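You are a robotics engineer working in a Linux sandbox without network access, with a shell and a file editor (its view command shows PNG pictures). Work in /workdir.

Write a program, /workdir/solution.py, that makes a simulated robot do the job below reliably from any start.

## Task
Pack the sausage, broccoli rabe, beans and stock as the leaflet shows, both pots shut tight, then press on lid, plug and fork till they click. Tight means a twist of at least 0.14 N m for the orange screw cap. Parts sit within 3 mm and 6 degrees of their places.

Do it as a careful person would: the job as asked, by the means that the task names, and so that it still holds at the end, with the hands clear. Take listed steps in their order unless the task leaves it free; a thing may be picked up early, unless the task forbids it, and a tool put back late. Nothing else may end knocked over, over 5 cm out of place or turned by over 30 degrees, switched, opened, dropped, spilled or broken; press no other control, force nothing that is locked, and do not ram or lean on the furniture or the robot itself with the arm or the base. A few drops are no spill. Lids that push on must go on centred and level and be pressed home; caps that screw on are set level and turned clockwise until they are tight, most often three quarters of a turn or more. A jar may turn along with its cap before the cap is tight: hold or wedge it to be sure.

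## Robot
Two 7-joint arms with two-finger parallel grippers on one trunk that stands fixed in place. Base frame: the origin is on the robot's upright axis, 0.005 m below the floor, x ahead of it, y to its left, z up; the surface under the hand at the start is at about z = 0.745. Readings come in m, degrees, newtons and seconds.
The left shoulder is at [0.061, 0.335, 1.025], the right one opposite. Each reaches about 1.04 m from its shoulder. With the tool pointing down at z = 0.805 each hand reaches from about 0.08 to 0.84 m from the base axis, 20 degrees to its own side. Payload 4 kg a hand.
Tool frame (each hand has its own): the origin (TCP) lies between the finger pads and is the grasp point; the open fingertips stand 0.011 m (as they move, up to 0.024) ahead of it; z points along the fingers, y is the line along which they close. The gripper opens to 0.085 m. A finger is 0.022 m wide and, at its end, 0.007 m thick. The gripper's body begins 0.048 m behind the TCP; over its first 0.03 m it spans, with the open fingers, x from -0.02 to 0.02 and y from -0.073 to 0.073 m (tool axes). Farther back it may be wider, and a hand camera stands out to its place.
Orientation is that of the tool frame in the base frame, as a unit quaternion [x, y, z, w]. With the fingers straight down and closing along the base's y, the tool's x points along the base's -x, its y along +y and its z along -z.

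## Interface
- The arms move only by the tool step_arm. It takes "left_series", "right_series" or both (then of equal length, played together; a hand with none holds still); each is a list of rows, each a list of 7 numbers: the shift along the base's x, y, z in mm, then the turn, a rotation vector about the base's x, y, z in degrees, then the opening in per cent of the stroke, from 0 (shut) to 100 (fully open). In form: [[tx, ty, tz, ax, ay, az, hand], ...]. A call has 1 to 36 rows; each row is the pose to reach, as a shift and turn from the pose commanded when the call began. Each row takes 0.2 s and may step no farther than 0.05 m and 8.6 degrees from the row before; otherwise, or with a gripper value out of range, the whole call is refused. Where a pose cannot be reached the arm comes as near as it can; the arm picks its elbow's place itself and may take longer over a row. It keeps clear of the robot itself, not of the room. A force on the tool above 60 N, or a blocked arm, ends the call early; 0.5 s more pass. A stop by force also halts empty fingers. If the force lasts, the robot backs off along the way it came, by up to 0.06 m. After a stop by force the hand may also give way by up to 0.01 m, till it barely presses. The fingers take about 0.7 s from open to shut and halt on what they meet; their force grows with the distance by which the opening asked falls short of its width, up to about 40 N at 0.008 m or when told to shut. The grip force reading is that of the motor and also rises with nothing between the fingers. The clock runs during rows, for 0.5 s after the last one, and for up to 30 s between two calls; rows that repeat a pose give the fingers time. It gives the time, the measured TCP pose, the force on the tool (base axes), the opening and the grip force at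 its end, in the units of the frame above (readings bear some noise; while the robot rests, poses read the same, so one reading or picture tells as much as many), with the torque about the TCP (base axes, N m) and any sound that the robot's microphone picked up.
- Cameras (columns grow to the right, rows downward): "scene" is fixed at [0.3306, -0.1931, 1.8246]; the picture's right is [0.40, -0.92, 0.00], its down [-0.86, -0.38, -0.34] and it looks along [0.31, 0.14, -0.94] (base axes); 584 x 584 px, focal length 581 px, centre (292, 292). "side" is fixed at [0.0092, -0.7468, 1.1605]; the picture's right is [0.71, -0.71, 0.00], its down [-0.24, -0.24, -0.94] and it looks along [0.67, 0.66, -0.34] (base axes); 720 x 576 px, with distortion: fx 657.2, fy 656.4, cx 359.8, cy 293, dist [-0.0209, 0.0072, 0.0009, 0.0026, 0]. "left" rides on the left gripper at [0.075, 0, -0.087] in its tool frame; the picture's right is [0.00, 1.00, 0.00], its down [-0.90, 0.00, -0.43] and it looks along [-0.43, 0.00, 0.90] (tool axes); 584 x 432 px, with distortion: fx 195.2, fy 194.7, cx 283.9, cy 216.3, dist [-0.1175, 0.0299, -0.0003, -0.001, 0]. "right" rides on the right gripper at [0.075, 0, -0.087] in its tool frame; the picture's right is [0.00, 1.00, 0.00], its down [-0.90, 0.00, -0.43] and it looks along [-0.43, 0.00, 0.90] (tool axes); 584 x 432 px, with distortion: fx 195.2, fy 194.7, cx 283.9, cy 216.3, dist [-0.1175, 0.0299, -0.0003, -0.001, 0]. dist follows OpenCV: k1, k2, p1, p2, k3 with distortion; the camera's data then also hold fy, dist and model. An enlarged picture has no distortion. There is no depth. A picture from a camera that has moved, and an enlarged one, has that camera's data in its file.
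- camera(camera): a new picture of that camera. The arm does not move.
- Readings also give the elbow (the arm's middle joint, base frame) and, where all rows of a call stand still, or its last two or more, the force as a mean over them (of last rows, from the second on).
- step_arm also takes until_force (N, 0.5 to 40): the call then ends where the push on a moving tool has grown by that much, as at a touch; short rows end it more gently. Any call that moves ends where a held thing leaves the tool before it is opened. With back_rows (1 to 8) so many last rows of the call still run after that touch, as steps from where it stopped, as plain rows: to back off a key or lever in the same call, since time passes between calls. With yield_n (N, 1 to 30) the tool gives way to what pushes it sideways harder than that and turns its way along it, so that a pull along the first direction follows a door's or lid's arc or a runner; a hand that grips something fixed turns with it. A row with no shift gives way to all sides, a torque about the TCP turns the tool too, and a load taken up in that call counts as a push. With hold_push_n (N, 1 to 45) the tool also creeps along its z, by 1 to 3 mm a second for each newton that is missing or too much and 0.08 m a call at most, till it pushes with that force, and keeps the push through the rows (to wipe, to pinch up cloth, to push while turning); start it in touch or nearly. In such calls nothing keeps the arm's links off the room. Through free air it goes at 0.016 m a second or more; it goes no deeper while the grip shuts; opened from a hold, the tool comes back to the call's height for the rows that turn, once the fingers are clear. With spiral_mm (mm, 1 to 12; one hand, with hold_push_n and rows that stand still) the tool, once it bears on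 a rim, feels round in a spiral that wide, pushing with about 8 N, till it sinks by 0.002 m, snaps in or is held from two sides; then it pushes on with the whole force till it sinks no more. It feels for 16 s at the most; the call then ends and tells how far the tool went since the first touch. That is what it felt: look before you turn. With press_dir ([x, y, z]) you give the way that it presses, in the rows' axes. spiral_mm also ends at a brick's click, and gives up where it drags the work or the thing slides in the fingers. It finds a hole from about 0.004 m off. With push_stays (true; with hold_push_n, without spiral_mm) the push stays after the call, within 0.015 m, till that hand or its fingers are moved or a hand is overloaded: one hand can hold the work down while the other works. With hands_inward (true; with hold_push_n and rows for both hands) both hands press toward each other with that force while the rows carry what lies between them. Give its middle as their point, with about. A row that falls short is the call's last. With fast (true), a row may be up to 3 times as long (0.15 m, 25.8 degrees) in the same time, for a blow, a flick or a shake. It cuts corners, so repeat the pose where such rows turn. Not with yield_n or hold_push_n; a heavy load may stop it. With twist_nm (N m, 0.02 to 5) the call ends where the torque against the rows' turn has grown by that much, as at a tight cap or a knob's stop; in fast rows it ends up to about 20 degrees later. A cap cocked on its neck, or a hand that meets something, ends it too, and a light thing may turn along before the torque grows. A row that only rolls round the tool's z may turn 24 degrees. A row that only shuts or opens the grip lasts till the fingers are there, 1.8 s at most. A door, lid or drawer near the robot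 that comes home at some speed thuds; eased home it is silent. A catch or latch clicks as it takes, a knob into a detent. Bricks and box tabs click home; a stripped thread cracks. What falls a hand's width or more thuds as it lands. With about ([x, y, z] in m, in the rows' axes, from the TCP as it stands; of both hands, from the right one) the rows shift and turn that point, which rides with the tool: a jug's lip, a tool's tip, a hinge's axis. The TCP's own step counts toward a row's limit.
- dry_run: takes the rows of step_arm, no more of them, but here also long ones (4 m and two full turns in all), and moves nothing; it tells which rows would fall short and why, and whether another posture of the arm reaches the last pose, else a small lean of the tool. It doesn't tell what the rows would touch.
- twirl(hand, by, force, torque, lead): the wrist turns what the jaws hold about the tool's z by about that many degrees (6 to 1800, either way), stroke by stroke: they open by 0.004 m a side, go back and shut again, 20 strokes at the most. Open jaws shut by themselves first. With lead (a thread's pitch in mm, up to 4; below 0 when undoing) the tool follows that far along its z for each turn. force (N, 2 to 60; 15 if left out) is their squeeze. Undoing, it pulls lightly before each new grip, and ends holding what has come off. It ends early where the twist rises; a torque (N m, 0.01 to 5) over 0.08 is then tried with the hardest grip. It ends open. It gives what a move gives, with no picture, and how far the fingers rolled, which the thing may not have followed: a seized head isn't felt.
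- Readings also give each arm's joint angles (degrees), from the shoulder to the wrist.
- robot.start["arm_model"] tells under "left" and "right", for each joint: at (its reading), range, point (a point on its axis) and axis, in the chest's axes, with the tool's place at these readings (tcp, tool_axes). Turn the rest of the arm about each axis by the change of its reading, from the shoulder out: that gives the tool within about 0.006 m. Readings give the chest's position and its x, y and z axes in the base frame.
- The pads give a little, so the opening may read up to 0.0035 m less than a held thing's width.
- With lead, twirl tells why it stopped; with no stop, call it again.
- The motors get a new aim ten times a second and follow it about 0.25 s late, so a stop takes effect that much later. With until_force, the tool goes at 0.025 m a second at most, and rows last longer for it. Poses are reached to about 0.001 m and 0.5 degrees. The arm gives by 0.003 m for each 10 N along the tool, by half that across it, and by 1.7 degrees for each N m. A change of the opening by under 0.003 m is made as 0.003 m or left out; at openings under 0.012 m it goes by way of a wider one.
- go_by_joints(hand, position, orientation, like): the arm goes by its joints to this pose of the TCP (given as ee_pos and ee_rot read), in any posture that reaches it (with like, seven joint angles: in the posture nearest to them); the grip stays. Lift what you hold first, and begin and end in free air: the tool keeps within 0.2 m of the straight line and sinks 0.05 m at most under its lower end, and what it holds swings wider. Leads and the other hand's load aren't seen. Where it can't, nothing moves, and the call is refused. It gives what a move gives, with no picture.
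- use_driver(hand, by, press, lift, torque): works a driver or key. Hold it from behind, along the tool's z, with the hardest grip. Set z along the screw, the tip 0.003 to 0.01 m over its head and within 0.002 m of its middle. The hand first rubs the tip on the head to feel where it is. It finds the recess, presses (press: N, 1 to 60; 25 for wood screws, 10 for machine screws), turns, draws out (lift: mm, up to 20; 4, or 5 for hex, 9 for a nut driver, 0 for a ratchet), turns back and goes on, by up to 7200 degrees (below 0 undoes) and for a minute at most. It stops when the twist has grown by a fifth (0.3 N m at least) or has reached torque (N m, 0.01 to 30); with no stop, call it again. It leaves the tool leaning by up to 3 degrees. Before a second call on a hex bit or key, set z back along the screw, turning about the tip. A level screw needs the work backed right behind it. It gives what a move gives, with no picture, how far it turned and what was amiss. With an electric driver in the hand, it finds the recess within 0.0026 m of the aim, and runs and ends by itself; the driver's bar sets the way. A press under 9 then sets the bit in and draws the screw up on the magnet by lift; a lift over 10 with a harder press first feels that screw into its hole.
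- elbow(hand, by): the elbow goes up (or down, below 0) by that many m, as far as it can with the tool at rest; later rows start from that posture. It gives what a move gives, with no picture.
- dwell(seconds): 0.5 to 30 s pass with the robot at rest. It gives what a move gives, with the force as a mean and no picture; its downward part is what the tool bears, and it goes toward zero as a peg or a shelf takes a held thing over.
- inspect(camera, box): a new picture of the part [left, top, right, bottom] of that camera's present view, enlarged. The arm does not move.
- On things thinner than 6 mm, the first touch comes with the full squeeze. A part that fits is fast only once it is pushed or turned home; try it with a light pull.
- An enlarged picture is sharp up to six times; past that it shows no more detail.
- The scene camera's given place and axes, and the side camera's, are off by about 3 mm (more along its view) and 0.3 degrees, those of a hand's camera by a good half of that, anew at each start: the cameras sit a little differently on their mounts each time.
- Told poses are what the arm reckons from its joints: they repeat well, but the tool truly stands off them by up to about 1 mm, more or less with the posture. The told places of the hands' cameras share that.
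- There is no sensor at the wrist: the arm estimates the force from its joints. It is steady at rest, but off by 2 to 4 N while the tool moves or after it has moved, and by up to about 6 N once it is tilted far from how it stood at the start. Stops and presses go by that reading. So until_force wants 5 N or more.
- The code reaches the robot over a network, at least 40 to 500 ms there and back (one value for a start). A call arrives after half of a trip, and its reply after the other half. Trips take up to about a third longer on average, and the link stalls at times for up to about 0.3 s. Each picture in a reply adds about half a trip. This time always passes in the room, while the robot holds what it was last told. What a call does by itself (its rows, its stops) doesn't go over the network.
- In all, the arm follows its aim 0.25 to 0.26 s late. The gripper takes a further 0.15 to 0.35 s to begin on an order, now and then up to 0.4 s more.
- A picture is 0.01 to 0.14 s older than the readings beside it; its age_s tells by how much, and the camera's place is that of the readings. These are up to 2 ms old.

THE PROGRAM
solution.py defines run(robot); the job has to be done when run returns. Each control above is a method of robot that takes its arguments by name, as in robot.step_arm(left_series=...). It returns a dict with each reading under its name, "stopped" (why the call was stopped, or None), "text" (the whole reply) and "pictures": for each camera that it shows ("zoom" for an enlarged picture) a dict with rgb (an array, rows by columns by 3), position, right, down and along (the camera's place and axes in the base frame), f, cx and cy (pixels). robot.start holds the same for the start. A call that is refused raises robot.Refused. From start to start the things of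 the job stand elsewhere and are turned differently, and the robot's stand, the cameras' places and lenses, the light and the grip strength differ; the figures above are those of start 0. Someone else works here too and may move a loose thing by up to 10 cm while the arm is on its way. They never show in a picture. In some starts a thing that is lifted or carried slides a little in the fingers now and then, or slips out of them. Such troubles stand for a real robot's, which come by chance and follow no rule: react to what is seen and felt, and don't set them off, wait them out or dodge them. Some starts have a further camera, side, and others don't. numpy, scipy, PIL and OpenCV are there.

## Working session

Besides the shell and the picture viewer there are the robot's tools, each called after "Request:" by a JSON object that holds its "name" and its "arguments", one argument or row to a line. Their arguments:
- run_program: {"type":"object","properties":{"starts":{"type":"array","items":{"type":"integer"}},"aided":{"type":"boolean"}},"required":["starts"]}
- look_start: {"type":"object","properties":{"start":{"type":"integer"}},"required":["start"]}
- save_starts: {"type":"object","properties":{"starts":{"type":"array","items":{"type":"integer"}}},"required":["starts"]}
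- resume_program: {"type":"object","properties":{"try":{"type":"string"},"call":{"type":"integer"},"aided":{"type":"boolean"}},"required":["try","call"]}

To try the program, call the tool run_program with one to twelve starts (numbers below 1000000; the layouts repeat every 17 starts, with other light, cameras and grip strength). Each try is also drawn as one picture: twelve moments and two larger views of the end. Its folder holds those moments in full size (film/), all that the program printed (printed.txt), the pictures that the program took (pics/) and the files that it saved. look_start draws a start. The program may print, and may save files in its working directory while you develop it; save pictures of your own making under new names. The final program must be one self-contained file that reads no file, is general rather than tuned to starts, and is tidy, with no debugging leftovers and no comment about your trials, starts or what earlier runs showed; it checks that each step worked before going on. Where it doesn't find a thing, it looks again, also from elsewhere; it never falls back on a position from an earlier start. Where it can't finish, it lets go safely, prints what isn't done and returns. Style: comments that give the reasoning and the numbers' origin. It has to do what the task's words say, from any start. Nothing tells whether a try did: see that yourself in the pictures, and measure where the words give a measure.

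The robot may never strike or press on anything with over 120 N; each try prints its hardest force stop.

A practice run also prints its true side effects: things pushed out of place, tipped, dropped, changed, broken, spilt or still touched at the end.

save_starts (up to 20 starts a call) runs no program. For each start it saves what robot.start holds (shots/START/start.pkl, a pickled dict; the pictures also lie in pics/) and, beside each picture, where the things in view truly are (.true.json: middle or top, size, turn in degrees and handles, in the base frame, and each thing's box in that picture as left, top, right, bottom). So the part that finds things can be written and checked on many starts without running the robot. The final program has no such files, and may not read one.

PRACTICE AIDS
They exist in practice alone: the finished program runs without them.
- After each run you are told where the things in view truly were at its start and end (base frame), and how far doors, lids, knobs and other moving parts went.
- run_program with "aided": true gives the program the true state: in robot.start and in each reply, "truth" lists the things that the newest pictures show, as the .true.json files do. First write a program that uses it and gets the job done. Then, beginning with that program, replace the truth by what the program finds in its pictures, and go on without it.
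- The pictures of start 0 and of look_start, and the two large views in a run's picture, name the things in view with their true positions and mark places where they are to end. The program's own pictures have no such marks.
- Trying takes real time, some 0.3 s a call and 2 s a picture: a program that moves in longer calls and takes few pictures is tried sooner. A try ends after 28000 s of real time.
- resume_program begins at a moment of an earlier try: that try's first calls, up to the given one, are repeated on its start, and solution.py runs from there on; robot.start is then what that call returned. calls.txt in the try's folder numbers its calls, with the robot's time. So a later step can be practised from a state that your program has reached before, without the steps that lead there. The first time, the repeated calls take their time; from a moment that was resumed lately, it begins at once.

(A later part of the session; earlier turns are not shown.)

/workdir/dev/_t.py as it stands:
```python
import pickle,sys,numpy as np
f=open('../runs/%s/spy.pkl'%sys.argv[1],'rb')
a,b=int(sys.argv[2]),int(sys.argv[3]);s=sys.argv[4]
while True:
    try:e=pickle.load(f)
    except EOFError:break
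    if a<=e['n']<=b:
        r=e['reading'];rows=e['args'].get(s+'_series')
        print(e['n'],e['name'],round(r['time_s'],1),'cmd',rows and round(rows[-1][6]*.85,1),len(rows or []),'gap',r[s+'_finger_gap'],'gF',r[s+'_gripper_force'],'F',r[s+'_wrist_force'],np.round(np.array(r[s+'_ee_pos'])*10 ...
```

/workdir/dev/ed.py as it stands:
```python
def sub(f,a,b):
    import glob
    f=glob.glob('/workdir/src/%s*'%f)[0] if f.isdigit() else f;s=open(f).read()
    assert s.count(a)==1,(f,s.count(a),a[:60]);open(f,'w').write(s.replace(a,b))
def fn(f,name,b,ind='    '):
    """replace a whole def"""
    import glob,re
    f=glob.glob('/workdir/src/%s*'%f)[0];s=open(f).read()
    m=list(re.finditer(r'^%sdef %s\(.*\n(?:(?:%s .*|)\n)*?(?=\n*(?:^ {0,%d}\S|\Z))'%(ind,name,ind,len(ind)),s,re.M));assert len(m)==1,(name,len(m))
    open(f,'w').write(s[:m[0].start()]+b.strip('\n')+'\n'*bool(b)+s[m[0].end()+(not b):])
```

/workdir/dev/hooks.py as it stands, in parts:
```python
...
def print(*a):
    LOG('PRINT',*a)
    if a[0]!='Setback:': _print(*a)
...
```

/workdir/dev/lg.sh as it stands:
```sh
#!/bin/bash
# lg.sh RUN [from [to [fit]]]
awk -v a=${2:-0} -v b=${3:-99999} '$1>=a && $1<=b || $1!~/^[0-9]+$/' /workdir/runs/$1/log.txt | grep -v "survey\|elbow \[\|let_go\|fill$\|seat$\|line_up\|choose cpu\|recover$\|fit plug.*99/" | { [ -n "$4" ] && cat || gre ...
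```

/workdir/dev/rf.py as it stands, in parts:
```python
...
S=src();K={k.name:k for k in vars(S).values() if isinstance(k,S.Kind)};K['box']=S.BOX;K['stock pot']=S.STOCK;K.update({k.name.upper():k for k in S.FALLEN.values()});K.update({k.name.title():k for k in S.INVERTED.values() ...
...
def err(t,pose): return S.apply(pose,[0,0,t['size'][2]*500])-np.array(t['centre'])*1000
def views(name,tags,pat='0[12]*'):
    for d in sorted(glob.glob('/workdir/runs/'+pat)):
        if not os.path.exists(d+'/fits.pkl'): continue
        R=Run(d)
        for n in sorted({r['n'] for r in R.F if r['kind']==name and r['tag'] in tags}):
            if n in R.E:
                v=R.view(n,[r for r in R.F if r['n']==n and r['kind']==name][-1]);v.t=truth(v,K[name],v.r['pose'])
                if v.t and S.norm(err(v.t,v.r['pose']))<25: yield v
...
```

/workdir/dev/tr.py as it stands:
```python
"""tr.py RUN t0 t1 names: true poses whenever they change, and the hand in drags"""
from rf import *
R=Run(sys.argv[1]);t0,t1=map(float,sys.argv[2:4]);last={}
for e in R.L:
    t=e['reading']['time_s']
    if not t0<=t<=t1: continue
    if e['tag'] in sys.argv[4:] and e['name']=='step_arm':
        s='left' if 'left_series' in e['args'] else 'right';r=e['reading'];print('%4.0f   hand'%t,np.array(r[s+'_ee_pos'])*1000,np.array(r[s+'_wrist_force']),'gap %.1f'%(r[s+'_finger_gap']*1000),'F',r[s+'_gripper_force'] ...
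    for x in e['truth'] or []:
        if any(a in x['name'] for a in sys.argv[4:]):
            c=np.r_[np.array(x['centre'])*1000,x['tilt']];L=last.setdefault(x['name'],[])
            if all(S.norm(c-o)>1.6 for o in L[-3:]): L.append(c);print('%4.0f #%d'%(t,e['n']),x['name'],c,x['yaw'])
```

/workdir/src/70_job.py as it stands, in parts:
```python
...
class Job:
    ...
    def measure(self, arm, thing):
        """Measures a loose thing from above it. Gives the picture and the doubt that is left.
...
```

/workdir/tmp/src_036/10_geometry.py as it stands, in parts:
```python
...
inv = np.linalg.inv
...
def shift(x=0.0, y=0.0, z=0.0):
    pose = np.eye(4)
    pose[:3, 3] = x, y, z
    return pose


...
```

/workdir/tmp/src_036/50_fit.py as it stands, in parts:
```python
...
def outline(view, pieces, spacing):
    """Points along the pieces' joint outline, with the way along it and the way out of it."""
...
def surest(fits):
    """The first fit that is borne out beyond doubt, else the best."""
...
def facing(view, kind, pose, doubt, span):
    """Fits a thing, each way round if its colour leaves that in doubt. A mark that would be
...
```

```bash
cd /workdir/dev; export OMP_NUM_THREADS=1; ./lg.sh 040_start333 0 146 fit | cut -c1-200 | tail -32; python tr.py 040_start333 0 215 box divider | cut -c1-160 | head -60; awk '$2>127 && $2<146' ../runs/040_start333/calls.txt
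```

```text
 70 fit rate broccoli rabe #41 like 0.86 sup 0.66 score 1.0 err [2.0 6.4 -3.8] tilt 0/31
 70 fit rate BROCCOLI RABE #42 like 0.93 sup 0.98 score 1.38 err [-0.1 9.9 1.2] tilt 90/31
 70 fit rate broccoli rabe #43 like 0.87 sup 0.98 score 1.28 err [3.9 4.3 -10.8] tilt 0/0
 70 fit rate BROCCOLI RABE #44 like 0.84 sup 0.88 score 1.17 err [2.1 5.0 -5.8] tilt 90/0
 70 fit rate broccoli rabe #45 like 0.89 sup 0.96 score 1.3 err [1.8 3.5 -10.8] tilt 0/0
 70 fit rate BROCCOLI RABE #46 like 0.83 sup 0.85 score 1.12 err [1.6 5.0 -5.8] tilt 90/0
 70 fit rate sausage #47 like 0.71 sup 0.99 score 1.05 err [-0.4 7.6 0.7] tilt 0/0
 70 fit rate sausage #48 like 0.63 sup 0.97 score 0.92 err [3.7 3.9 -11.3] tilt 0/0
 70 fit rate sausage #49 like 0.57 sup 0.91 score 0.8 err [2.6 4.7 -11.3] tilt 0/0
 70 fit rate stock pot #50 like 0.98 sup 1.0 score 1.46 err [0.3 7.3 1.2] tilt 0/0
 70 fit rate STOCK POT #51 like 0.82 sup 0.37 score 0.71 err [-3.6 10.0 -0.2] tilt 91/0
 70 fit rate stock pot #52 like 0.98 sup 1.0 score 1.46 
 70 fit rate bean pot #53 like 0.87 sup 0.75 score 1.09 err [-0.4 7.6 1.2] tilt 0/0
 70 fit rate BEAN POT #54 like 0.7 sup 0.39 score 0.62 err [0.8 12.2 8.5] tilt 88/0
 70 fit rate fork #55 like 0.83 sup 0.95 score 1.2 err [-0.5 9.4 0.7] tilt 0/0
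 70 fit rate FORK #56 like 0.76 sup 0.84 score 1.02 err [-0.3 10.4 4.2] yaw 1 tilt 90/0
 70 fit rate wooden ring #57 like 0.87 sup 0.71 score 1.04 
 70 pick ===== divider left cost 5.72 [-22.9 588.9 801.1 10.0 0 89.8] [-20.9 762.9 800.2 2.9 -9.6 17.2]
 116 fit divider #61 1 span 8 sup 0.81 d [2.3 -1.7 0 0 0 0] err [2.0 5.9 1.3] tilt 0/0
 116 fit divider #61 1 span 16 sup 0.8 d [2.3 -1.6 0 0 0 0] err [2.0 5.9 1.3] tilt 0/0
 122 lower -> True [0 -0.5 0.2 0 0.2 0] F [-1.8 -0.5 1.0] gap 32.4
 122 fit divider #65 1 span 4 sup 0.86 d [0.4 -0.2 -0.1 0 0 0.2] err [2.4 5.7 1.2] tilt 0/0
 122 fit divider #65 2 span 4 sup 0.84 d [0 -0.3 -0.1 0 0 0] err [2.0 5.6 1.2] tilt 0/0
 125 lower -> True [-0.2 -0.4 -0.2 0 0.2 0] F [-1.4 -0.1 1.3] gap 32.4
 128 pick -> gap 4.0 F 31.7 cost 5.72 [-23.0 591.8 801.1 10.0 0 89.9] drop 0
 132 fit divider #70 1 span 8 sup 0.93 d [0 0 0.3 0 0 0] err [4.8 -0.2 1.5] tilt 0/0
 132 fit box #71 1 span 4 sup 0.98 d [0.1 -0.2 -0.2 0 0 0.1] err [-0.1 -0.2 1.1] tilt 0/0
 136 lower -> False [0.1 0.6 54.7 -0.2 -0.2 0.1] F [-1.1 -0.7 0.1] gap 4.0
 137 fit divider #75 1 span 8 sup 0.93 d [0 0 -0.2 0 0.1 0] err [4.6 -0.3 0.8] tilt 0/2
 140 lower -> False [0.1 -0.4 50.8 0.1 0.4 0] F [-1.3 -0.2 1.7] gap 4.0
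 141 fit divider #79 1 span 8 sup 0.88 d [0 0 -0.5 0 0.2 0.1] err [5.7 -0.2 -0.2] tilt 1/5
 145 lower -> False [1.1 -0.1 45.2 0 0 0.2] F [-2.3 -0.2 0] gap 4.0
   6 #1 supper box [772.   5. 771.   0.] 86.0
   6 #1 divider [568. 111. 771.   0.] -23.0
   6 #1 divider [604.  96. 771.   0.] -23.0
   6 #1 box lid [870. 272. 760.   0.] -14.0
 132 #69 divider [770.  58. 834.   0.] -94.0
 136 #73 divider [770.  58. 822.   2.] -94.0
 137 #74 divider [567. 111. 771.   0.] -23.0
 137 #74 divider [770.  58. 827.   2.] -94.0
 139 #76 divider [769.  57. 826.   2.] -94.0
 140 #77 divider [769.  57. 819.   5.] -94.0
 141 #78 divider [567. 111. 771.   0.] -23.0
 141 #78 divider [769.  57. 823.   5.] -94.0
 143 #80 divider [768.  58. 822.   4.] -94.0
 145 #81 divider [769.  57. 815.   8.] -94.0
 146 #82 divider [567. 111. 771.   0.] -23.0
 146 #82 divider [767.  57. 818.   8.] -94.0
 148 #83 divider [767.  57. 820.   8.] -94.0
 149 #84 divider [767.  57. 811.  11.] -94.0
 151 #85 divider [567. 111. 771.   0.] -23.0
 151 #85 divider [767.  57. 814.  11.] -94.0
 154 #87 divider [768.  58. 806.  14.] -94.0
 155 #88 divider [768.  58. 811.  14.] -94.0
 156 #89 divider [567. 111. 771.   0.] -23.0
 158 #90 divider [768.  59. 803.  14.] -93.0
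 159 #91 divider [768.  59. 808.  14.] -93.0
 160 #92 divider [766.  57. 808.  14.] -94.0
 161 #93 divider [567. 111. 771.   0.] -23.0
 161 #93 divider [767.  57. 802.  18.] -94.0
 163 #94 divider [766.  57. 806.  18.] -94.0
 165 #96 divider [766.  57. 797.  20.] -94.0
 167 #97 divider [567. 111. 771.   0.] -23.0
 167 #97 divider [766.  56. 802.  19.] -94.0
 168 #98 divider [768.  57. 801.  19.] -94.0
 169 #99 divider [768.  57. 797.  19.] -94.0
 170 #100 divider [567. 111. 771.   0.] -23.0
 174 #103 divider [769.  57. 800.  20.] -93.0
 175 #104 divider [767.  58. 800.  20.] -94.0
 176 #105 divider [767.  59. 796.  20.] -94.0
 177 #106 divider [567. 111. 771.   0.] -23.0
 182 #110 divider [764.  57. 801.  19.] -94.0
 184 #111 divider [764.  57. 797.  20.] -94.0
 186 #113 divider [765.  55. 800.  20.] -94.0
 187 #114 divider [567. 111. 771.   0.] -23.0
 187 #114 divider [767.  55. 797.  20.] -94.0
 189 #116 divider [767.  55. 801.  21.] -94.0
 192 #118 divider [767.  56. 800.  20.] -94.0
 193 #119 divider [567. 111. 771.   0.] -23.0
 193 #119 divider [768.  58. 800.  20.] -94.0
 195 #120 divider [769.  58. 797.  20.] -94.0
 197 #122 divider [768.  60. 801.  20.] -94.0
 198 #123 divider [567. 111. 771.   0.] -23.0
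 198 #123 divider [769.  60. 796.  20.] -94.0
 200 #124 divider [768.  59. 799.  20.] -94.0
 201 #125 divider [765.  59. 801.  20.] -94.0
 202 #126 divider [567. 111. 771.   0.] -23.0
 202 #126 divider [766.  59. 797.  20.] -94.0
 205 #128 divider [765.  59. 839.  20.] -94.0
 211 #130 supper box [733.  44. 771.   0.] 95.0
 211 #130 divider [600.  96. 840.  14.] -23.0
 214 #131 divider [567. 111. 771.   0.] -23.0
68 127.5 s step_arm
69 132.5 s step_arm
70 132.7 s inspect
71 133.1 s inspect
72 134.2 s step_arm
73 136.1 s step_arm
74 137.2 s step_arm
75 137.5 s inspect
76 138.6 s step_arm
77 140.2 s step_arm
78 141.4 s step_arm
79 141.6 s inspect
80 142.7 s step_arm
81 144.7 s step_arm
82 145.8 s step_arm
```

```bash
cd /workdir/dev; export OMP_NUM_THREADS=1; cat show.py; python show.py 040_start333 61 65 70 75; cat ../src/50_fit.py | head -175
```

```text
from rf import *
ims=[]
for a in sys.argv[1:]:
    if 'start' in a: R=Run(a);continue
    n=int(a.strip('r'));n=max(k for k in R.E if k<=n);v=R.view(n);r=v.r
    im=draw(S,v,S.DIVIDED_BOX if r['kind']=='box' and r['screens'] else K[r['kind']],r['pose']) if r and 'r' not in a and r['kind'] in K else v.picture['rgb'].copy()
    if r: im[cv2.morphologyEx(v.covered,cv2.MORPH_GRADIENT,np.ones((3,3),np.uint8))>0]=(255,0,255)
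    cv2.putText(im,str(n),(5,20),0,.7,(255,255,0),2);ims.append(im)
mont(ims,2 if len(ims) in(2,4) else min(3,len(ims)),400 if len(ims)<3 else 300)
# ----------------------------------------------------------------------------- fitting outlines

FLAT = (8, 8, 1.2, 0.05, 0.05, 8)       # doubt in the pose of a thing that stands on known ground
SURE = 0.55                             # the least share of an outline that a picture must bear out
CLEAR = 0.8                             # false fits reach up to 0.7, true ones mostly over 0.9
NO_FIT = (ValueError, cv2.error)        # what a fit ends in if it runs off to where nothing shows


def outline(view, pieces, spacing):
    """Points along the pieces' joint outline, with the way along it and the way out of it."""
    found = []
    for piece in pieces:
        local = apply(inv(view.pose), piece)
        flat = np.float32(local[:, :2] / np.maximum(local[:, 2:], 1))
        corners = piece[cv2.convexHull(flat, returnPoints=False)[:, 0]]
        sides = np.roll(corners, -1, axis=0) - corners
        rays = (corners - view.eye) / norm(corners - view.eye, axis=1, keepdims=True)
        out = np.cross(sides, rays)
        lengths = norm(out, axis=1) + 1e-9          # as foreshortened in the picture
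        marks = np.arange(spacing / 2, lengths.sum(), spacing)
        side = np.searchsorted(np.cumsum(lengths), marks)
        along, out = sides[side] / lengths[side, None], out[side] / lengths[side, None]
        points = corners[side] + along * (marks - np.cumsum(lengths)[side] + lengths[side])[:, None]
        others = view.paint([other for other in pieces if other is not piece])
        free = ~view.under(others, view.pixels(points + out))
        found.append(np.stack([points, along, out])[:, free])
    return np.concatenate(found, axis=1)


def trace(view, edge, pose, span, sharp):
    """Seeks the edge within a span to both sides of where the pose puts it: roughly by colour,
    or sharply by the steepest change. Gives points, their way out, offsets and their merit,
    which is below zero where the point is hidden."""
    pieces = [apply(pose, piece) for piece in edge.pieces]
    spacing = np.clip(np.ptp(np.vstack(edge.pieces), axis=0).max() / 40, 0.6, 3)
    points, along, out = outline(view, pieces, spacing)
    offsets = np.arange(-16, 17) * span / 12
    sheet = points[:, None] + offsets[:, None] * out[:, None]
    colours = np.mean([view.colours(sheet + aside * spacing * along[:, None])
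                       for aside in (-0.4, 0, 0.4)], axis=0)
    match = edge.colour.match(view.tones(colours))

    def sides(values, near, far):
        return [np.mean([values[:, 4 + way * k:29 + way * k] for k in range(near, far + 1)], axis=0)
                for way in (-1, 1)]

    inner, outer = sides(match, 1, 4)
    merit = outer - inner if edge.sort == "window" else inner - outer
    bright = colours.mean(2)
    level = bright.mean(1, keepdims=True) + 20
    if edge.sort == "line":
        merit = (bright[:, 4:29] - np.maximum(*sides(bright, 4, 4))) / level * 25
    elif edge.sort == "rim":
        merit = np.subtract(*sides(bright, 1, 3)) / level * 8 / view.contrast
    elif sharp and edge.sort != "patch":
        change = norm(np.subtract(*sides(colours, 1, 3)), axis=2) / level
        coloured = 0.5 if edge.sort in FAINT else np.clip(merit.max(1, keepdims=True), 0, 1)
        merit = change * (2 + 4 * coloured)
    weighed = merit * (1 - 0.4 * (offsets[4:29] / span) ** 2)
    top = weighed.argmax(1)
    peak = np.maximum(merit - 0.7 * merit[np.arange(len(top)), top, None], 0) * (
        np.abs(np.arange(25) - top[:, None]) < 4) + 1e-9
    shown = (view.shows(view.pixels(points)) & view.shows(view.pixels(points + 1.5 * out))
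             & ~view.screened(points))
    return (points, out, peak @ offsets[4:29] / peak.sum(1),
            np.where(shown, np.clip(weighed.max(1), 0, 1), -1))


def fit(views, kind, pose, doubt, span=8):
    """Moves a pose till the thing's outline lies on the pictures' edges. Doubt is how far the
    pose may be off, along and about its length, its width and the vertical; it settles what the
    pictures leave open, mainly depth. Also gives the share of the outline in view that the
    pictures bear out."""
    guess = pose
    axes = np.kron(np.eye(2), turn(z=heading(pose[:3, 1]) - 90)[:3, :3])
    stiffness = axes / np.square(doubt) @ axes.T
    finest = max(1.5, 2 * min(norm(pose[:3, 3] - view.eye) / view.picture["f"] for view in views))
    stages = [(wide, False) for wide in (32, 32, 16, 16, 8, 8, 4) if wide <= span]
    for span, sharp in stages + [(finest + 1, True), (finest, True), (finest, True)]:
        traces = [trace(view, edge, pose, span, sharp) for view in views for edge in kind.edges
                  if (sharp or edge.sort not in FAINT) and edge.faces(apply(inv(pose), view.eye))]
        points, out, offset, merit = map(np.concatenate, zip(*traces))
        slopes = np.c_[out, np.radians(np.cross(points - pose[:3, 3], out))]
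        step = np.zeros(6)
        # Neighbouring points err alike, so the whole outline counts as some 20 measurements.
        for scatter in np.geomspace(span, max(span / 6, 1.5 * kind.rough), 4):
            weight = np.maximum(merit, 0) ** 2 * 20 / len(merit) * (1.5 / scatter) ** 2 / (
                1 + ((offset - slopes @ step) / scatter) ** 2) ** 2
            step = np.linalg.solve(slopes.T * weight @ slopes + stiffness,
                                   slopes.T * weight @ offset + stiffness @ between(pose, guess))
        pose = moved(pose, step)
    borne = (merit > 0.3) & (np.abs(offset - slopes @ step) < finest / 4 + 1.5 * kind.rough)
    return pose, borne.sum() / max((merit >= 0).sum(), 0.2 * len(merit))


def surest(fits):
    """The first fit that is borne out beyond doubt, else the best."""
    best = None
    for result in fits:
        best = max(best or result, result, key=lambda result: result[1])
        if best[1] > 0.9:
            break
    return best


def hunt(view, kind, pose, doubt):
    """Fits from the pose and then from all round it, as one fit may catch on a nearby edge."""
    starts = [(pose, 4)] + [(shift(*aside) @ pose, span) for span in (16, 8) for aside in [
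        (0, 0, 0), *rings((9, 0), count=6)]]
    return surest(fit([view], kind, start, doubt, span) for start, span in starts)


def figure(kind, pose, paint):
    """Masks of where the thing shows its colour, and of a band round that where it should not.
    The band is widest at the ends, so that a piece of something longer is no match."""
    middle = kind.points.mean(0)
    body, *inner = kind.edges
    inside = paint([apply(pose, piece) for piece in body.pieces])
    for edge in inner:
        if edge.sort == "window":
            inside &= 1 - paint([apply(pose, piece) for piece in edge.pieces])
    size = np.ptp(kind.points[:, :2], axis=0)
    growth = np.r_[1 + np.clip(0.35 * size, 12, 40) / size, 1]
    return inside > 0, paint([apply(pose, middle + (piece - middle) * growth)
                              for piece in body.pieces]) > inside


def likeness(view, kind, pose):
    """How well the colours bear the pose out, from 0 to 1."""
    means = []
    for mask in figure(kind, pose, view.paint):
        match = kind.edges[0].colour.match(view.tones(view.rgb[mask & (view.covered == 0)]))
        means.append(match.sum() / max(len(match), 0.4 * mask.sum(), 1))
    return means[0] - means[1]


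def credible(views, kind, pose, support, least):
    """A sharp outline makes up for a poor match of colour, as of a sausage on sunny wood."""
    like = np.mean([likeness(view, kind, pose) for view in views])
    return support > least and like > (0.02 if support > CLEAR else 0.2)


def facing(view, kind, pose, doubt, span):
    """Fits a thing, each way round if its colour leaves that in doubt. A mark that would be
    hidden counts half."""
    def clarity(result):
        merit = np.concatenate([trace(view, edge, result[0], 2.0, True)[3]
                                for edge in kind.marks or kind.edges
                                if edge.faces(apply(inv(result[0]), view.eye))])
        return np.where(merit < 0, 0.5, merit).mean() + (not kind.marks) * result[1]

    ways = (2 if kind.part in (BOX, LID, FORK, BOARD) else
            8 if kind.period and kind.upright and not kind.upright.period else 1)
    return max((fit([view], kind, pose @ turn(z=kind.period * way / ways), doubt, span)
                for way in range(ways)), key=clarity)



def close_up(view, middle, radius):
    """The tones on a sheet that faces the camera, four to the mm, with each one's offset from the
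    middle in the sheet's axes, and those axes."""
    axes = turn(*lean(view.eye - middle))
    xs, ys = np.meshgrid(*[np.arange(-radius, radius, 0.25)] * 2)
    offsets = np.stack([xs, ys, 0 * xs], -1)
    colours = cv2.GaussianBlur(view.colours(middle + apply(axes, offsets)), (0, 0), 1.5)
    return view.tones(colours), offsets, axes


def bundle_axis(views, middle):
    """A bundle's axis, pointing up. Its outline is too round to tell it, but its stems, which are
    its strongest green, are wound round the axis. Good to some 5 degrees."""
    tangents, weights = [np.eye(3)[:2]], [[1e-6] * 2]
    for view in views:
        tones, offsets, axes = close_up(view, middle, 21)
        on = (norm(offsets, axis=2) < 17.5) & (LEAF.match(tones) > 0.5)
```

View /tmp/s.png

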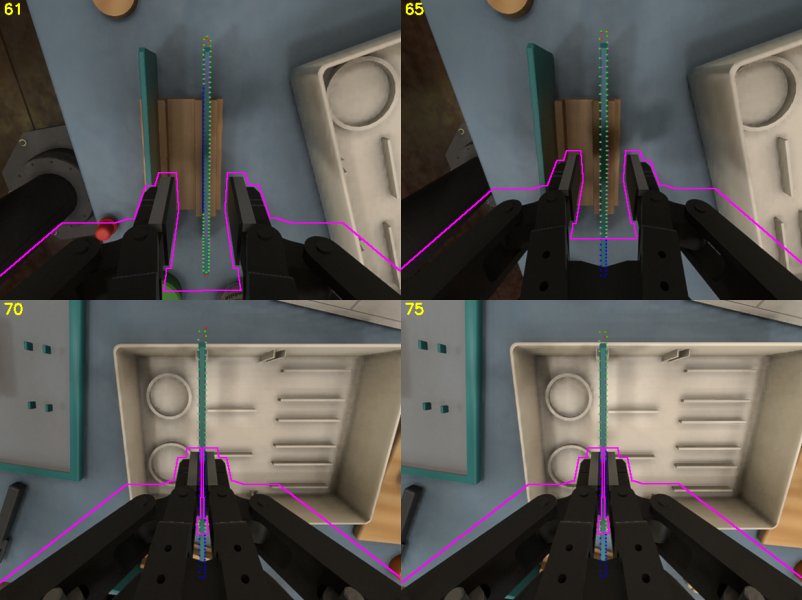

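```bash
cd /workdir/dev; export OMP_NUM_THREADS=1; ./lg.sh 040_start333 0 71 fit | grep -v rate | cut -c1-170 | tail -8; ./lg.sh 040_start333 0 71 fit | grep -E 'rate (box|div|full|rack)' | cut -c1-150; cat rf.py; cat hooks.py | head -60
```

```text
 70 fit box #26 1 span 8 sup 0.52 d [0.4 7.4 -0.2 0 0 0.2] err [0.3 7.4 1.2] tilt 0/0
 70 fit box #26 1 span 8 sup 0.52 d [3.3 5.8 -0.8 0 0 0.2] err [12.2 5.8 0.6] tilt 0/0
 70 fit box #26 1 span 8 sup 0.52 d [-4.1 -0.4 -0.1 0 0 0.2] err [0.3 7.5 1.2] tilt 0/0
 70 fit box #26 1 span 8 sup 0.54 d [4.8 -0.3 0.1 0 0 0.2] err [0.2 7.5 1.4] tilt 0/0
 70 fit box #26 1 span 8 sup 0.53 d [9.3 7.4 0 0 0 0.2] err [0.2 7.4 1.3] tilt 0/0
 70 fit box #26 1 span 8 sup 0.51 d [3.6 1.8 0.9 0 0 0.1] err [-1.0 -6.0 2.2] tilt 0/0
 70 fit box #26 1 span 8 sup 0.45 d [-5.3 1.9 0.7 0 0 0.1] err [-0.9 -5.9 2.0] tilt 0/0
 70 pick ===== divider left cost 5.72 [-22.9 588.9 801.1 10.0 0 89.8] [-20.9 762.9 800.2 2.9 -9.6 17.2]
 24 fit rate box #8 like 0.94 sup 0.68 score 1.11 err [1.9 6.4 -3.3] tilt 0/0
 70 fit rate box #28 like 0.94 sup 0.53 score 0.97 err [0.2 7.5 1.3] tilt 0/0
 70 fit rate box lid #29 like 0.94 sup 0.77 score 1.19 err [0.3 9.5 1.3] tilt 0/0
 70 fit rate rack #30 like 0.59 sup 0.82 score 0.78 
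 70 fit rate rack #31 like 0.21 sup 0.07 score 0.12 
 70 fit rate rack #32 like 0.32 sup 0.45 score 0.3 
 70 fit rate rack #33 like 0.3 sup 0.44 score 0.28 
"""recorded views of the runs"""
import sys;sys.path.insert(0,'/workdir/dev')
from data import *
S=src();K={k.name:k for k in vars(S).values() if isinstance(k,S.Kind)};K['box']=S.BOX;K['stock pot']=S.STOCK;K.update({k.name.upper():k for k in S.FALLEN.values()});K.update({k.name.title():k for k in S.INVERTED.values()})
np.set_printoptions(precision=1,suppress=True,linewidth=170)
def pk(fn):
    f=open(fn,'rb');F=[]
    try:
        while True:F.append(pickle.load(f))
    except EOFError:return F
class Run:
    def __init__(s,d):
        s.d=d=d if '/' in d else '/workdir/runs/'+d;s.name=os.path.basename(d)
        files=sorted((f for f in glob.glob(d+'/pics/*.png') if not os.path.basename(f).startswith('000_')),key=lambda f:int(os.path.basename(f).split('_')[0]))
        s.L=load(d);s.E=dict((e['n'],(fn,e)) for fn,e in zip(files,[e for e in s.L if e['pics']]));s.F=pk(d+'/fits.pkl')
    def view(s,n,r=None):
        fn,e=s.E[n];p=dict(list(e['pics'].values())[0]);p['rgb']=cv2.imread(fn)[...,::-1].copy();c=newcam(S)
        r=r or next((r for r in s.F[::-1] if r['n']==n),None)
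        v=S.View(c,p,r['vpose'] if r else S.camera_pose(p),[]);v.r=r;v.e=e;v.n=n;v.run=s.name
        if r: c.cast=r['cast'];v.covered=np.unpackbits(r['covered'])[:v.covered.size].reshape(v.covered.shape);v.screens=r['screens']
        return v
    def bench(s,t):
        import types
        r=[r for r in pk(s.d+'/bench.pkl') if r['t']<=t+1][-1];b=S.Bench();b.level=r['level'];b.things=[S.Thing(K[n],P) for n,P in r['things']];b.packed=[S.PLACES[i] for i in r['packed']];b.overview=s.view(r['n'],r)
        rb=types.SimpleNamespace(start=pickle.load(open('/workdir/shots/0/start.pkl','rb')));arms=[S.Arm(rb,x) for x in('left','right')]
        for a,P in zip(arms,r['aims']):a.aim=P
        return b,arms
def truth(v,kind,pose):
    T=[t for t in v.e['truth'] or [] if NAMES.get(t['name']) and getattr(S,NAMES[t['name']]).name==kind.name]
    return min(T,key=lambda t:S.norm(np.array(t['centre'])*1000-pose[:3,3])) if T else None
def err(t,pose): return S.apply(pose,[0,0,t['size'][2]*500])-np.array(t['centre'])*1000
def views(name,tags,pat='0[12]*'):
    for d in sorted(glob.glob('/workdir/runs/'+pat)):
        if not os.path.exists(d+'/fits.pkl'): continue
        R=Run(d)
        for n in sorted({r['n'] for r in R.F if r['kind']==name and r['tag'] in tags}):
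            if n in R.E:
                v=R.view(n,[r for r in R.F if r['n']==n and r['kind']==name][-1]);v.t=truth(v,K[name],v.r['pose'])
                if v.t and S.norm(err(v.t,v.r['pose']))<25: yield v
def mont(ims,w=3,h=300,fn='/tmp/s.png'):
    ims=[cv2.resize(np.uint8(i),(h*i.shape[1]//i.shape[0],h),interpolation=cv2.INTER_AREA) for i in ims];W=max(i.shape[1] for i in ims);ims=[np.pad(i,((0,0),(0,W-i.shape[1]),(0,0))) for i in ims]
    while len(ims)%w: ims.append(ims[0]*0)
    cv2.imwrite(fn,np.vstack([np.hstack(ims[i:i+w]) for i in range(0,len(ims),w)])[...,::-1])
# ---- development hooks
_NAMES={'supper box':BOX,'divider':DIVIDER,'browned sausage':SAUSAGE,'broccoli rabe bundle':BUNDLE,'white bean pot':BEANS,'chicken stock pot':STOCK,'green pot lid':POT_LID,'orange screw cap':CAP,'box lid':LID,'vent plug':PLUG,'travel fork':FORK}
_nm=lambda k:k.name.title() if k in INVERTED.values() else k.name.upper() if k.upright else k.name
_fits=open('fits.pkl','wb');_fit=fit;_look=Camera.look;_depth=[0]
def _terr(kind,pose):
    if kind.upright: kind,pose=kind.upright,pose@kind.rest
    if kind is DIVIDED_BOX: kind=BOX
    T=[t for t in (_Spy.truth or []) if _NAMES.get(t['name']) is kind]
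    if not T: return ''
    c=apply(pose,[0,0,T[0]['size'][2]*500]);t=min(T,key=lambda t:norm(np.array(t['centre'])*1000-c))
    return 'err %s yaw %.0f tilt %.0f/%d'%(np.round(c-np.array(t['centre'])*1000,1).tolist(),wrap(heading(pose[:3,0])-t['yaw']-90*(kind is DIVIDER),kind.period or 1e-3),tilt(pose),t['tilt'])
def _lk(self,*a):
    v=_look(self,*a);v.n=_Spy.me.n;return v
Camera.look=_lk
def fit(views,kind,pose,doubt,span=8):
    r=_fit(views,kind,pose,doubt,span)
    if not _depth[0]:
        v=views[-1];LOG('    fit',_nm(kind),'#%d'%v.n,len(views),'span',span,'sup',r[1],'d',between(pose,r[0]),_terr(kind,r[0]))
        _pk.dump(dict(n=v.n,kind=_nm(kind),guess=pose,doubt=doubt,span=span,pose=r[0],sup=r[1],vpose=v.pose,cast=v.camera.cast,covered=np.packbits(v.covered),screens=v.screens,tag=_Spy.me.tag),_fits);_fits.flush()
    return r
def _quiet(f):
    def g(*a,**k):
        _depth[0]+=1
        try: return f(*a,**k)
        finally: _depth[0]-=1
    return g
seek=_quiet(seek)
_lkn=likeness;_post=facing
def facing(*a): r=_post(*a);facing.s=r[1];return r
def likeness(v,k,P):
    r=_lkn(v,k,P)
    if _depth[0]: LOG('    fit rate',_nm(k),'#%d'%v.n,'like',r,'sup',facing.s,'score',r*(.5+facing.s),_terr(k,P))
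    return r
def _wrap(cls,name,before=None,after=None):
    f=getattr(cls,name)
    def g(self,*a,**k):
        if before: LOG(name,*before(self,*a))
        old=_Spy.me.tag
        if cls is Job: _Spy.me.tag=name
        try: r=f(self,*a,**k)
        finally: _Spy.me.tag=old
        if after: LOG(' ',name,'->',*after(self,r,*a))
        return r
    setattr(cls,name,g)
def _rel():
    T=_Spy.truth or [];B=[t for t in T if t['name']=='supper box']
    return [(t['name'][:5],np.round(apply(turn(z=-B[0]['yaw']),(np.array(t['centre'])-B[0]['centre'])*1000)+[0,0,28]).tolist(),t['yaw']) for t in T if 'stock' in t['name'] or 'orange' in t['name']] if B else []
for _n in 'drag peek fill hand_over survey calibrate line_up let_go set_down press_home recover slide_box sweep measure measure_load measure_box'.split(): _wrap(Job,_n,(lambda *a:[]) if not _n.startswith('measure') else None)
_wrap(Job,'survey',None,lambda s,r:[(t.kind.name,_terr(t.kind,t.pose)[4:]) for t in s.bench.things])
_wrap(Job,'pick',lambda s,t,p,m:['=====',_nm(t.kind),p.arm.side,'cost',p.cost,p.arm.polar(p.take@p.grip.pose),p.arm.polar(p.leave@p.grip.pose)],lambda s,p,t,*a:['gap',p.arm.gap,'F',p.arm.read('gripper_force'),'cost',p.cost,p.arm.polar(p.arm.aim),'drop',p.leave[2,3]-p.goal[2,3]] if p else ['REPLAN'])
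_wrap(Job,'examine',lambda s,t:[_nm(t.kind),t.pose[:3,3]],lambda s,r,t:[_nm(t.kind),'z',t.pose[2,3]-s.bench.level,_terr(t.kind,t.pose)])
_wrap(Job,'check',None,lambda s,r,arm,t,p:[s.bench.misfit(t,p),between(p.pose,inv(s.bench.box.pose)@t.pose)])
_wrap(Job,'seat',lambda s,l,p:_rel() if p.kind is CAP else [])
_wrap(Job,'touch',None,lambda s,r,arm,*a:[r]+([(s.eyes[arm].look(),_rel())[1]] if _Spy.me.tag=='tighten' and _Spy.truth else []))
_wrap(Job,'tighten',lambda *a:_rel(),lambda s,r,arm,cap:(s.eyes[arm].look(),_rel())[1])
_wrap(Arm,'lower',None,lambda s,r,g,sl:[r,between(g,s.pose),'F',s.force,'gap',s.gap])
_wrap(Arm,'push',lambda s,f:[f,s.pose[2,3]],lambda s,r,f:[s.pose[2,3],s.force])
_wrap(Arm,'press',lambda s,f:[f,s.pose[2,3]])
_print=print
def print(*a):
```

```bash
cd /workdir/dev; export OMP_NUM_THREADS=1; nproc; cat > ends.py <<'E'
"""lengthwise capture of measure() for long things: python ends.py name pattern"""
from rf import *
import multiprocessing as mp
name=sys.argv[1];kind=K[name]
def job(d):
    out=[];rng=np.random.default_rng(1)
    for v in views(name,['measure'],os.path.basename(d)):
        P=v.r['pose'];e=err(v.t,P);P=S.shift(-e[0],-e[1])@P
        if v.t['tilt']>2:continue
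        doubt=S.FLAT if kind is S.DIVIDER else np.r_[12,12,15,np.maximum(np.multiply(kind.tips,8),0.05),20]
        row=[]
        for a in OFF:
            g=P@S.shift(a,rng.uniform(-4,4))
            p,s=S.surest(S.facing(v,kind,g,doubt,span) for span in (8,16))
            row.append(err(v.t,p)@P[:3,0])
        out.append((v.run,v.n,row))
    return out
OFF=(-14,-10,-7,-4,0,4,7,10,14)
with mp.Pool(4) as p: O=sum(p.map(job,sorted(glob.glob('/workdir/runs/'+sys.argv[2]))),[])
A=np.array([o[2] for o in O]);print(len(A),OFF);print('bad%',(np.abs(A)>2).mean(0)*100);print('med',np.median(np.abs(A),0)*10)
for o in O:
    if (np.abs(o[2][2:-2])>2).sum()>1:print(o[0],o[1],np.array(o[2]))
E
time python ends.py divider '0[34][024]_*' | head -20
```

```text
1
93 (-14, -10, -7, -4, 0, 4, 7, 10, 14)
bad% [100.  100.  100.   68.8   2.2  32.3 100.  100.  100. ]
med [139.9  98.9  50.5  32.    5.6   7.3  70.  100.  140. ]
030_start0 57 [-13.8 -12.8  -7.   -3.5   2.    2.    3.8   7.4  12.9]
030_start0 78 [-14.7 -13.1  -8.4  -3.3   2.1   2.1   5.5   8.8  14. ]
030_start1 65 [-14.  -10.   -6.5  -0.2  -0.2   2.3  10.2  10.4  10.5]
030_start1 86 [-13.7  -9.6  -3.7  -3.4  -0.2  -0.2   7.4  10.4  16.6]
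030_start11 65 [-14.   -8.4  -3.4  -3.3  -0.8  -0.8   7.    9.6  12. ]
030_start11 86 [-14.   -7.9  -3.4  -3.4  -0.9  -0.9   7.   10.7  12.6]
030_start14 56 [-14.3  -9.8  -6.7   0.4   0.4   4.1   6.9   9.6  14. ]
030_start14 77 [-14.  -10.   -8.8   0.4   0.5   3.5   6.9   9.9  14.1]
030_start16 54 [-13.8  -8.5  -5.8  -5.3  -0.7  -0.7   6.   10.1  13.9]
030_start16 76 [-13.8  -9.8  -5.5  -5.1  -0.7  -0.7   6.9  10.5  13.8]
030_start3 57 [-16.7 -11.8  -7.    0.6   0.6   3.1   3.4  10.   14. ]
030_start3 83 [-14.  -10.   -3.9  -3.5  -0.4  -0.4   7.3   9.9  13.5]
030_start5 59 [-14.  -10.   -3.1  -2.7  -0.   -0.    7.   10.4  14.1]
030_start5 80 [-14.  -10.   -3.9  -2.9  -0.5  -0.5   7.   10.   14. ]
030_start6 58 [-14.   -9.1  -6.3  -3.6  -0.6  -0.5   7.   12.4  13.6]
030_start6 78 [-14.  -10.   -4.8  -4.2  -1.1   3.7   6.4  13.   14.2]
030_start7 58 [-12.9  -9.3  -5.7  -3.4  -0.6  -0.5   8.9  10.   14.1]
real	0m15.150s
user	0m28.407s
sys	0m0.444s
```

```bash
cd /workdir/dev; export OMP_NUM_THREADS=1; python ends.py sausage '0[34][04]_*' | head -8;python ends.py fork '0[34][024]_*' | head -8; sed -n '1,155p' ../src/20_parts.py
```

```text
89 (-14, -10, -7, -4, 0, 4, 7, 10, 14)
bad% [3.4 2.2 2.2 2.2 2.2 3.4 3.4 3.4 4.5]
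med [6.7 6.5 6.5 6.3 6.3 6.2 6.5 6.4 6.2]
030_start14 201 [-4.3 -4.7 -4.7 -3.  -3.1 -2.7 -3.2 -3.  -1.9]
030_start16 122 [2.1 2.1 2.1 2.1 2.2 2.1 2.2 2.3 2.3]
030_start3 139 [0.6 0.7 0.7 0.9 1.  2.6 4.3 4.7 5.7]
35 (-14, -10, -7, -4, 0, 4, 7, 10, 14)
bad% [17.1 17.1 11.4  8.6  5.7  5.7  5.7  5.7 22.9]
med [8.  8.  7.2 7.1 6.7 6.8 6.5 6.5 8.1]
032_start299 557 [-14.   -2.9  -2.9  -2.5  -2.4  -2.6  -2.5  -2.5  13.5]
034_start316 543 [-13.8  -3.1  -2.8  -2.9  -2.9  -2.8  -2.7  -2.7  13.9]
034_start321 511 [-3.6 -3.5 -3.5 -3.5  0.   0.   0.   1.6  2.2]
# --------------------------------------------------------------------------------------- parts

@dataclass(frozen=True)
class Colour:
    """A wedge in the plane of log(red / green) and log(blue / green). Shade and gloss move a
    colour along the ray from grey, so the wedge lies on that ray. Light is log(green) against
    the table's. The figures are read off pictures of the parts."""
    hue: float
    strength: tuple
    light: tuple = (-9, 9)
    spread: float = 0.1
    gloss: float = 0.0      # how much paler it may be where a lamp is mirrored in it
    aside: float = 0.0      # how far the ray passes grey by, as when one channel saturates
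    burns: bool = False     # whether burnt-out pixels count as this colour

    def match(self, tones):
        cos, sin = np.cos(np.radians(self.hue)), np.sin(np.radians(self.hue))
        along = tones[..., 0] * cos + tones[..., 1] * sin
        across = np.abs(tones[..., 1] * cos - tones[..., 0] * sin - self.aside)
        width = 0.05 + self.spread * np.abs(along)
        palest = self.strength[0] - self.gloss * np.clip(tones[..., 2] * 4 - 1.2, 0, 1)
        inside = np.minimum.reduce([along - palest, self.strength[1] - along,
                                    width - across]) / (0.8 * width)
        lit = np.minimum(tones[..., 2] - self.light[0], self.light[1] - tones[..., 2]) / 0.3
        return np.float32(np.clip(0.5 + np.minimum(inside, lit), self.burns * tones[..., 3], 1))


BLUE = Colour(146, (0.065, 0.24))
CREAM = Colour(297, (0.02, 0.28), (-0.8, 9))
PAPER = Colour(300, (0.02, 0.17), (-0.5, 9))
WOOD = Colour(303, (0.28, 0.85), (-0.45, 9))
TEAL = Colour(183, (0.22, 1.3), spread=0.25)
BROWN = Colour(321, (0.32, 0.85), (-1.4, 0.2))
LEAF = Colour(250, (0.19, 2.0), (-9, 0.35), spread=0.27)
BEIGE = Colour(296, (0.15, 0.45), (-0.7, 9))
YELLOW = Colour(282, (0.30, 1.6), gloss=0.16, aside=0.06)
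GLARE = replace(YELLOW, burns=True)
GREEN = Colour(237, (0.30, 1.3))
ORANGE = Colour(284, (0.48, 1.8), spread=0.07, aside=0.40)
RED = Colour(352, (0.45, 1.6), spread=0.15)
GREY = Colour(146, (-0.06, 0.06), (-9, -0.1))
DARK = Colour(300, (-1, 1), (-9, -0.1), spread=2)


@dataclass(frozen=True, eq=False)
class Edge:
    """The outline of some convex pieces taken together. The colour lies inside it, or round it
    for a 'window'. A 'rim' is brighter than what lies outside it. A 'line' is brighter than both
    sides, and a 'crease' is any change; these are too faint to get near by. A 'face' is a crease
    round a disc that shows only from the side from which its points run anticlockwise. A 'patch'
    has edges of its own inside, so only its colour tells where it ends."""
    colour: Colour
    pieces: list
    sort: str = "body"

    def faces(self, eye):
        a, b, c = self.pieces[0][:3]
        return self.sort != "face" or np.cross(b - a, c - b) @ (eye - a) > 0


FAINT = ("line", "crease", "face")


@dataclass(frozen=True, eq=False)
class Kind:
    """A sort of thing, with its origin under its middle. All sizes are measured in pictures."""
    name: str
    edges: list
    solids: list
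    period: int = 0         # the turn after which it looks the same again; 0 if it is round
    rough: float = 0.2      # how far its outline may stray from the model
    marks: list = None      # edges that tell its two ends apart
    tips: tuple = (1, 1)    # whether its outline shows a tilt about its length, and its width
    whole: list = None      # its edges in full, for when it may lie anyhow
    upright: "Kind" = None  # for a part that has fallen over: the part,
    rest: np.ndarray = None     # and its pose as it lies

    @cached_property
    def points(self):
        return np.vstack([piece for edge in self.edges for piece in edge.pieces])

    @cached_property
    def shell(self):
        """Points all round the solids, no more than some 15 mm apart."""
        points = []
        for x, y, z, half_x, half_y, half_z, corner in self.solids[:5]:
            loop = cv2.convexHull(np.float32(slab(half_x, half_y, corner, 0)[:, :2]))[:, 0]
            for a, b in zip(loop, np.roll(loop, -1, axis=0)):
                for at in np.linspace(a, b, int(norm(b - a) / 15) + 1, endpoint=False):
                    points += [(x + at[0], y + at[1], z + up * half_z) for up in (-1, 1)]
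        return np.array(points)

    @cached_property
    def bounds(self):
        solids = np.array(self.solids)
        return (solids[:, :3] - solids[:, 3:6]).min(0), (solids[:, :3] + solids[:, 3:6]).max(0)

    @property
    def height(self):
        return self.bounds[1][2]

    @property
    def part(self):
        return self.upright or self

    def fallen(self, rest, period, tips=(0, 1)):
        laid = [Edge(edge.colour, [apply(rest, piece) for piece in edge.pieces], edge.sort)
                for edge in self.whole or self.edges]
        x, y, z = np.sort(apply(rest, self.shell), axis=0)[[0, -1]].T
        solid = block(x, y, (0, z[1]), 0 if period else x[1])
        return Kind(self.name, laid, [solid], period, self.rough, None, tips, None, self, rest)


@dataclass(eq=False)
class Thing:
    kind: Kind
    pose: np.ndarray
    odd: bool = False       # it may lie anyhow, so it has to be looked at from two sides
    examined: bool = False  # and that has been done
    clicked: bool = False
    jammed: bool = False    # it was pressed and did not click, so it has to be set anew
    corrections: int = 0    # how often it was to be set right in its place
    home: np.ndarray = None     # where it stood before the robot moved it out of the way


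def capsule(radius, half_length):
    levels = [(radius * np.cos(angle), end * (half_length - radius + radius * np.sin(angle)))
              for end in (-1, 1) for angle in np.radians([0, 20, 40, 60, 80])]
    return apply(turn(y=90), rings(*levels, count=24))


# The box's x points to its pot end and its y to the bean side; the lid's axes are the same.
LANES = (-54, 0, 54)
SLOTS = (-14.9, 52.6)
BEAN_RING, STOCK_RING, VENT = (88.8, 40), (88.8, -42), (-70, 45)
FLOOR, RIM, LID_TOP = 4.0, 56.0, 60.7

WALLS = ([block((-126, 126), (y * 85.2, y * 88), (0, RIM)) for y in (-1, 1)]
         + [block((x * 123.2, x * 126), (-88, 88), (0, RIM)) for x in (-1, 1)])
FITTINGS = ([block((-106, -34), (lane + y * 14.3, lane + y * 16.7), (0, 13))
             for lane in LANES for y in (-1, 1)]
            + [block((-8.5, 46.5), (y * 25.8, y * 28.2), (0, 13)) for y in (-1, 1)]
            + [block((x - 6.5, x + 6.5), (y * 79, y * 86), (0, 49)) for x in SLOTS for y in (-1, 1)]
            + [drum(28.4, (0, 11.3), BEAN_RING), drum(25, (0, 11.3), STOCK_RING)])

BOX = Kind("box",
           [Edge(CREAM, [slab(125.7, 87.7, 4, 4, 55.7)], "rim")],
           [block((-126, 126), (-88, 88), (0, FLOOR))] + WALLS + FITTINGS, 360,
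           marks=[Edge(CREAM, [rings((28.4, 11.3), at=BEAN_RING),
                               rings((25, 11.3), at=STOCK_RING)], "rim")])
DIVIDER = Kind("divider", [Edge(TEAL, [slab(83.8, 2, 0.8, 0.5, 45.5)])],
               [block((-84, 84), (-2, 2), (0, 46))], 180, tips=(0, 1))
SAUSAGE = Kind("sausage", [Edge(BROWN, [capsule(13.1, 47.8) + [0, 0, 12.5]])],
               [block((-47, 47), (-12, 12), (0, 25), 10)], 180, 0.6, tips=(0, 1))
STEMS = ((18.7, 4.8), (19.9, 13.6), (17.6, 23.4))
```

```bash
cd /workdir/dev; export OMP_NUM_THREADS=1; cp -r ../src ../tmp/src_040; cat > _e.py <<'E'
from ed import *
sub('50','''        step = np.zeros(6)
        # Neighbouring points err alike, so the whole outline counts as some 20 measurements.
        for scatter in np.geomspace(span, max(span / 6, 1.5 * kind.rough), 4):
            weight = np.maximum(merit, 0) ** 2 * 20 / len(merit) * (1.5 / scatter) ** 2 / (
''','''        step = np.zeros(6)
        # The few points on the ends of a thin thing count as a fifth of its outline.
        rarity = (out @ inv(out.T @ out / len(out) + 0.005 * np.eye(3)) * out).sum(1)
        votes = np.maximum(rarity / 5, 1)
        # Neighbouring points err alike, so the whole outline counts as some 20 measurements.
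        for scatter in np.geomspace(span, max(span / 6, 1.5 * kind.rough), 4):
            weight = np.maximum(merit, 0) ** 2 * 20 * votes / len(votes) * (1.5 / scatter) ** 2 / (
''')
sub('50','''borne.sum() / max((merit >= 0).sum(), 0.2 * len(merit))''','''votes @ borne / max(votes @ (merit >= 0), 0.2 * len(votes))''')
E
python _e.py; python ends.py divider '0[34][024]_*' | head -14;python ends.py fork '0[34][024]_*' | head -8
```

```text
93 (-14, -10, -7, -4, 0, 4, 7, 10, 14)
bad% [58.1 34.4 14.   1.1  1.1  1.1  4.3 12.9 55.9]
med [35.3  8.9  6.6  5.9  5.7  5.7  6.   6.1 45.1]
030_start0 78 [-14.   -8.    2.1   2.1   2.1   2.1   2.1   2.1   2.1]
35 (-14, -10, -7, -4, 0, 4, 7, 10, 14)
bad% [14.3  8.6  5.7  5.7  5.7  5.7  8.6  8.6  8.6]
med [7.6 7.  6.6 6.6 6.7 6.7 7.  7.  6.8]
032_start299 557 [-3.  -2.6 -2.5 -2.4 -2.6 -2.5 -2.4 -2.3 -2.3]
034_start316 543 [-2.8 -2.8 -2.7 -2.7 -2.8 -2.7 -2.5 -2.5 -2.3]
```

```bash
cd /workdir/dev; export OMP_NUM_THREADS=1; sed -i 's/^OFF=.*/OFF=(-20,-14,-10,-7,-4,0,4,7,10,14,20)/' ends.py; sed 's/doubt=S.FLAT if/doubt=(25,*S.FLAT[1:]) if/' ends.py > _t.py; python _t.py divider '0[34][024]_*' | head -8; sed 's/p,s=S.surest.*/p,s=S.hunt(v,kind,g,doubt)/' ends.py > _t2.py; python _t2.py divider '0[34][024]_*' | head -8;  sed -i 's/doubt=S.FLAT if/doubt=(25,*S.FLAT[1:]) if/' _t2.py; python _t2.py divider '0[34][024]_*' | head -8
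```

```text
93 (-20, -14, -10, -7, -4, 0, 4, 7, 10, 14, 20)
bad% [20.4 16.1  9.7  7.5  1.1  2.2  3.2  2.2  3.2 23.7 43. ]
med [ 6.8  6.   6.3  6.   5.8  5.7  6.   5.7  6.   7.8 12.1]
030_start0 78 [2.1 2.1 2.1 2.1 2.1 2.1 2.1 2.1 2.1 2.1 2.1]
030_start1 65 [-17.8  -0.1  -0.1  -0.1  -0.1  -0.1  10.4  -0.1  10.4  10.4  10.4]
030_start16 54 [-5.4 -5.4 -5.4 -5.4 -0.8 -0.8 -0.8 -0.8 -0.8 -0.8 19.1]
032_start307 58 [-16.3  -0.3  -0.3  -0.3  -0.3  -0.3   9.6  -0.3   9.6   9.6   9.6]
034_start314 81 [-0.2 -0.2 -3.6 -0.2 -0.2 -0.2 -0.2 -3.6 -0.2 -0.2 -0.2]
93 (-20, -14, -10, -7, -4, 0, 4, 7, 10, 14, 20)
bad% [49.5 31.2 35.5 39.8 43.  23.7 10.8 11.8  6.5 10.8 37.6]
med [19.5  8.4  9.1 10.6 12.1  7.8  6.4  6.1  6.   6.3 10.3]
030_start0 78 [-20.    2.1   2.1   2.1   2.1   2.1   2.1   2.1   2.1   2.2   2.1]
030_start11 65 [-3.5 -3.5 -3.4 -3.4 -3.5 -0.8 -0.8 -0.8 -0.8 -0.8 11. ]
030_start11 86 [-3.5 -0.9 -0.9 -3.4 -3.5 -0.9 -0.9 -0.9 -0.9 -0.9 12.2]
030_start16 54 [-5.6 -5.4 -5.4 -5.4 -5.3 -5.4 -0.8 -5.3 -0.8 -0.8 -0.8]
030_start16 76 [-5.5 -5.2 -5.2 -5.1 -5.  -5.2 -0.7 -0.7 -0.7 -0.7 -0.7]
93 (-20, -14, -10, -7, -4, 0, 4, 7, 10, 14, 20)
bad% [17.2 23.7 47.3 45.2 33.3 16.1  9.7 10.8  7.5  8.6  7.5]
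med [ 6.8  7.7 16.3 15.   9.4  6.9  6.4  6.   5.7  6.3  6. ]
030_start0 78 [2.1 2.1 2.1 2.1 2.1 2.1 2.1 2.1 2.1 2.1 2.1]
030_start11 65 [-0.8 -0.8 -3.3 -3.3 -0.8 -0.8 -0.8 -0.8 -0.8 -0.8 -0.8]
030_start11 86 [-0.9 -0.9 -3.4 -3.3 -0.9 -0.9 -0.9 -0.9 -0.9 -0.9 -0.9]
030_start16 54 [-5.4 -5.4 -5.4 -5.4 -5.3 -5.4 -0.8 -5.3 -5.3 -0.8 -0.8]
030_start16 76 [-5.2 -5.2 -5.2 -5.1 -5.1 -5.  -0.7 -0.7 -0.7 -0.7 -0.7]
```

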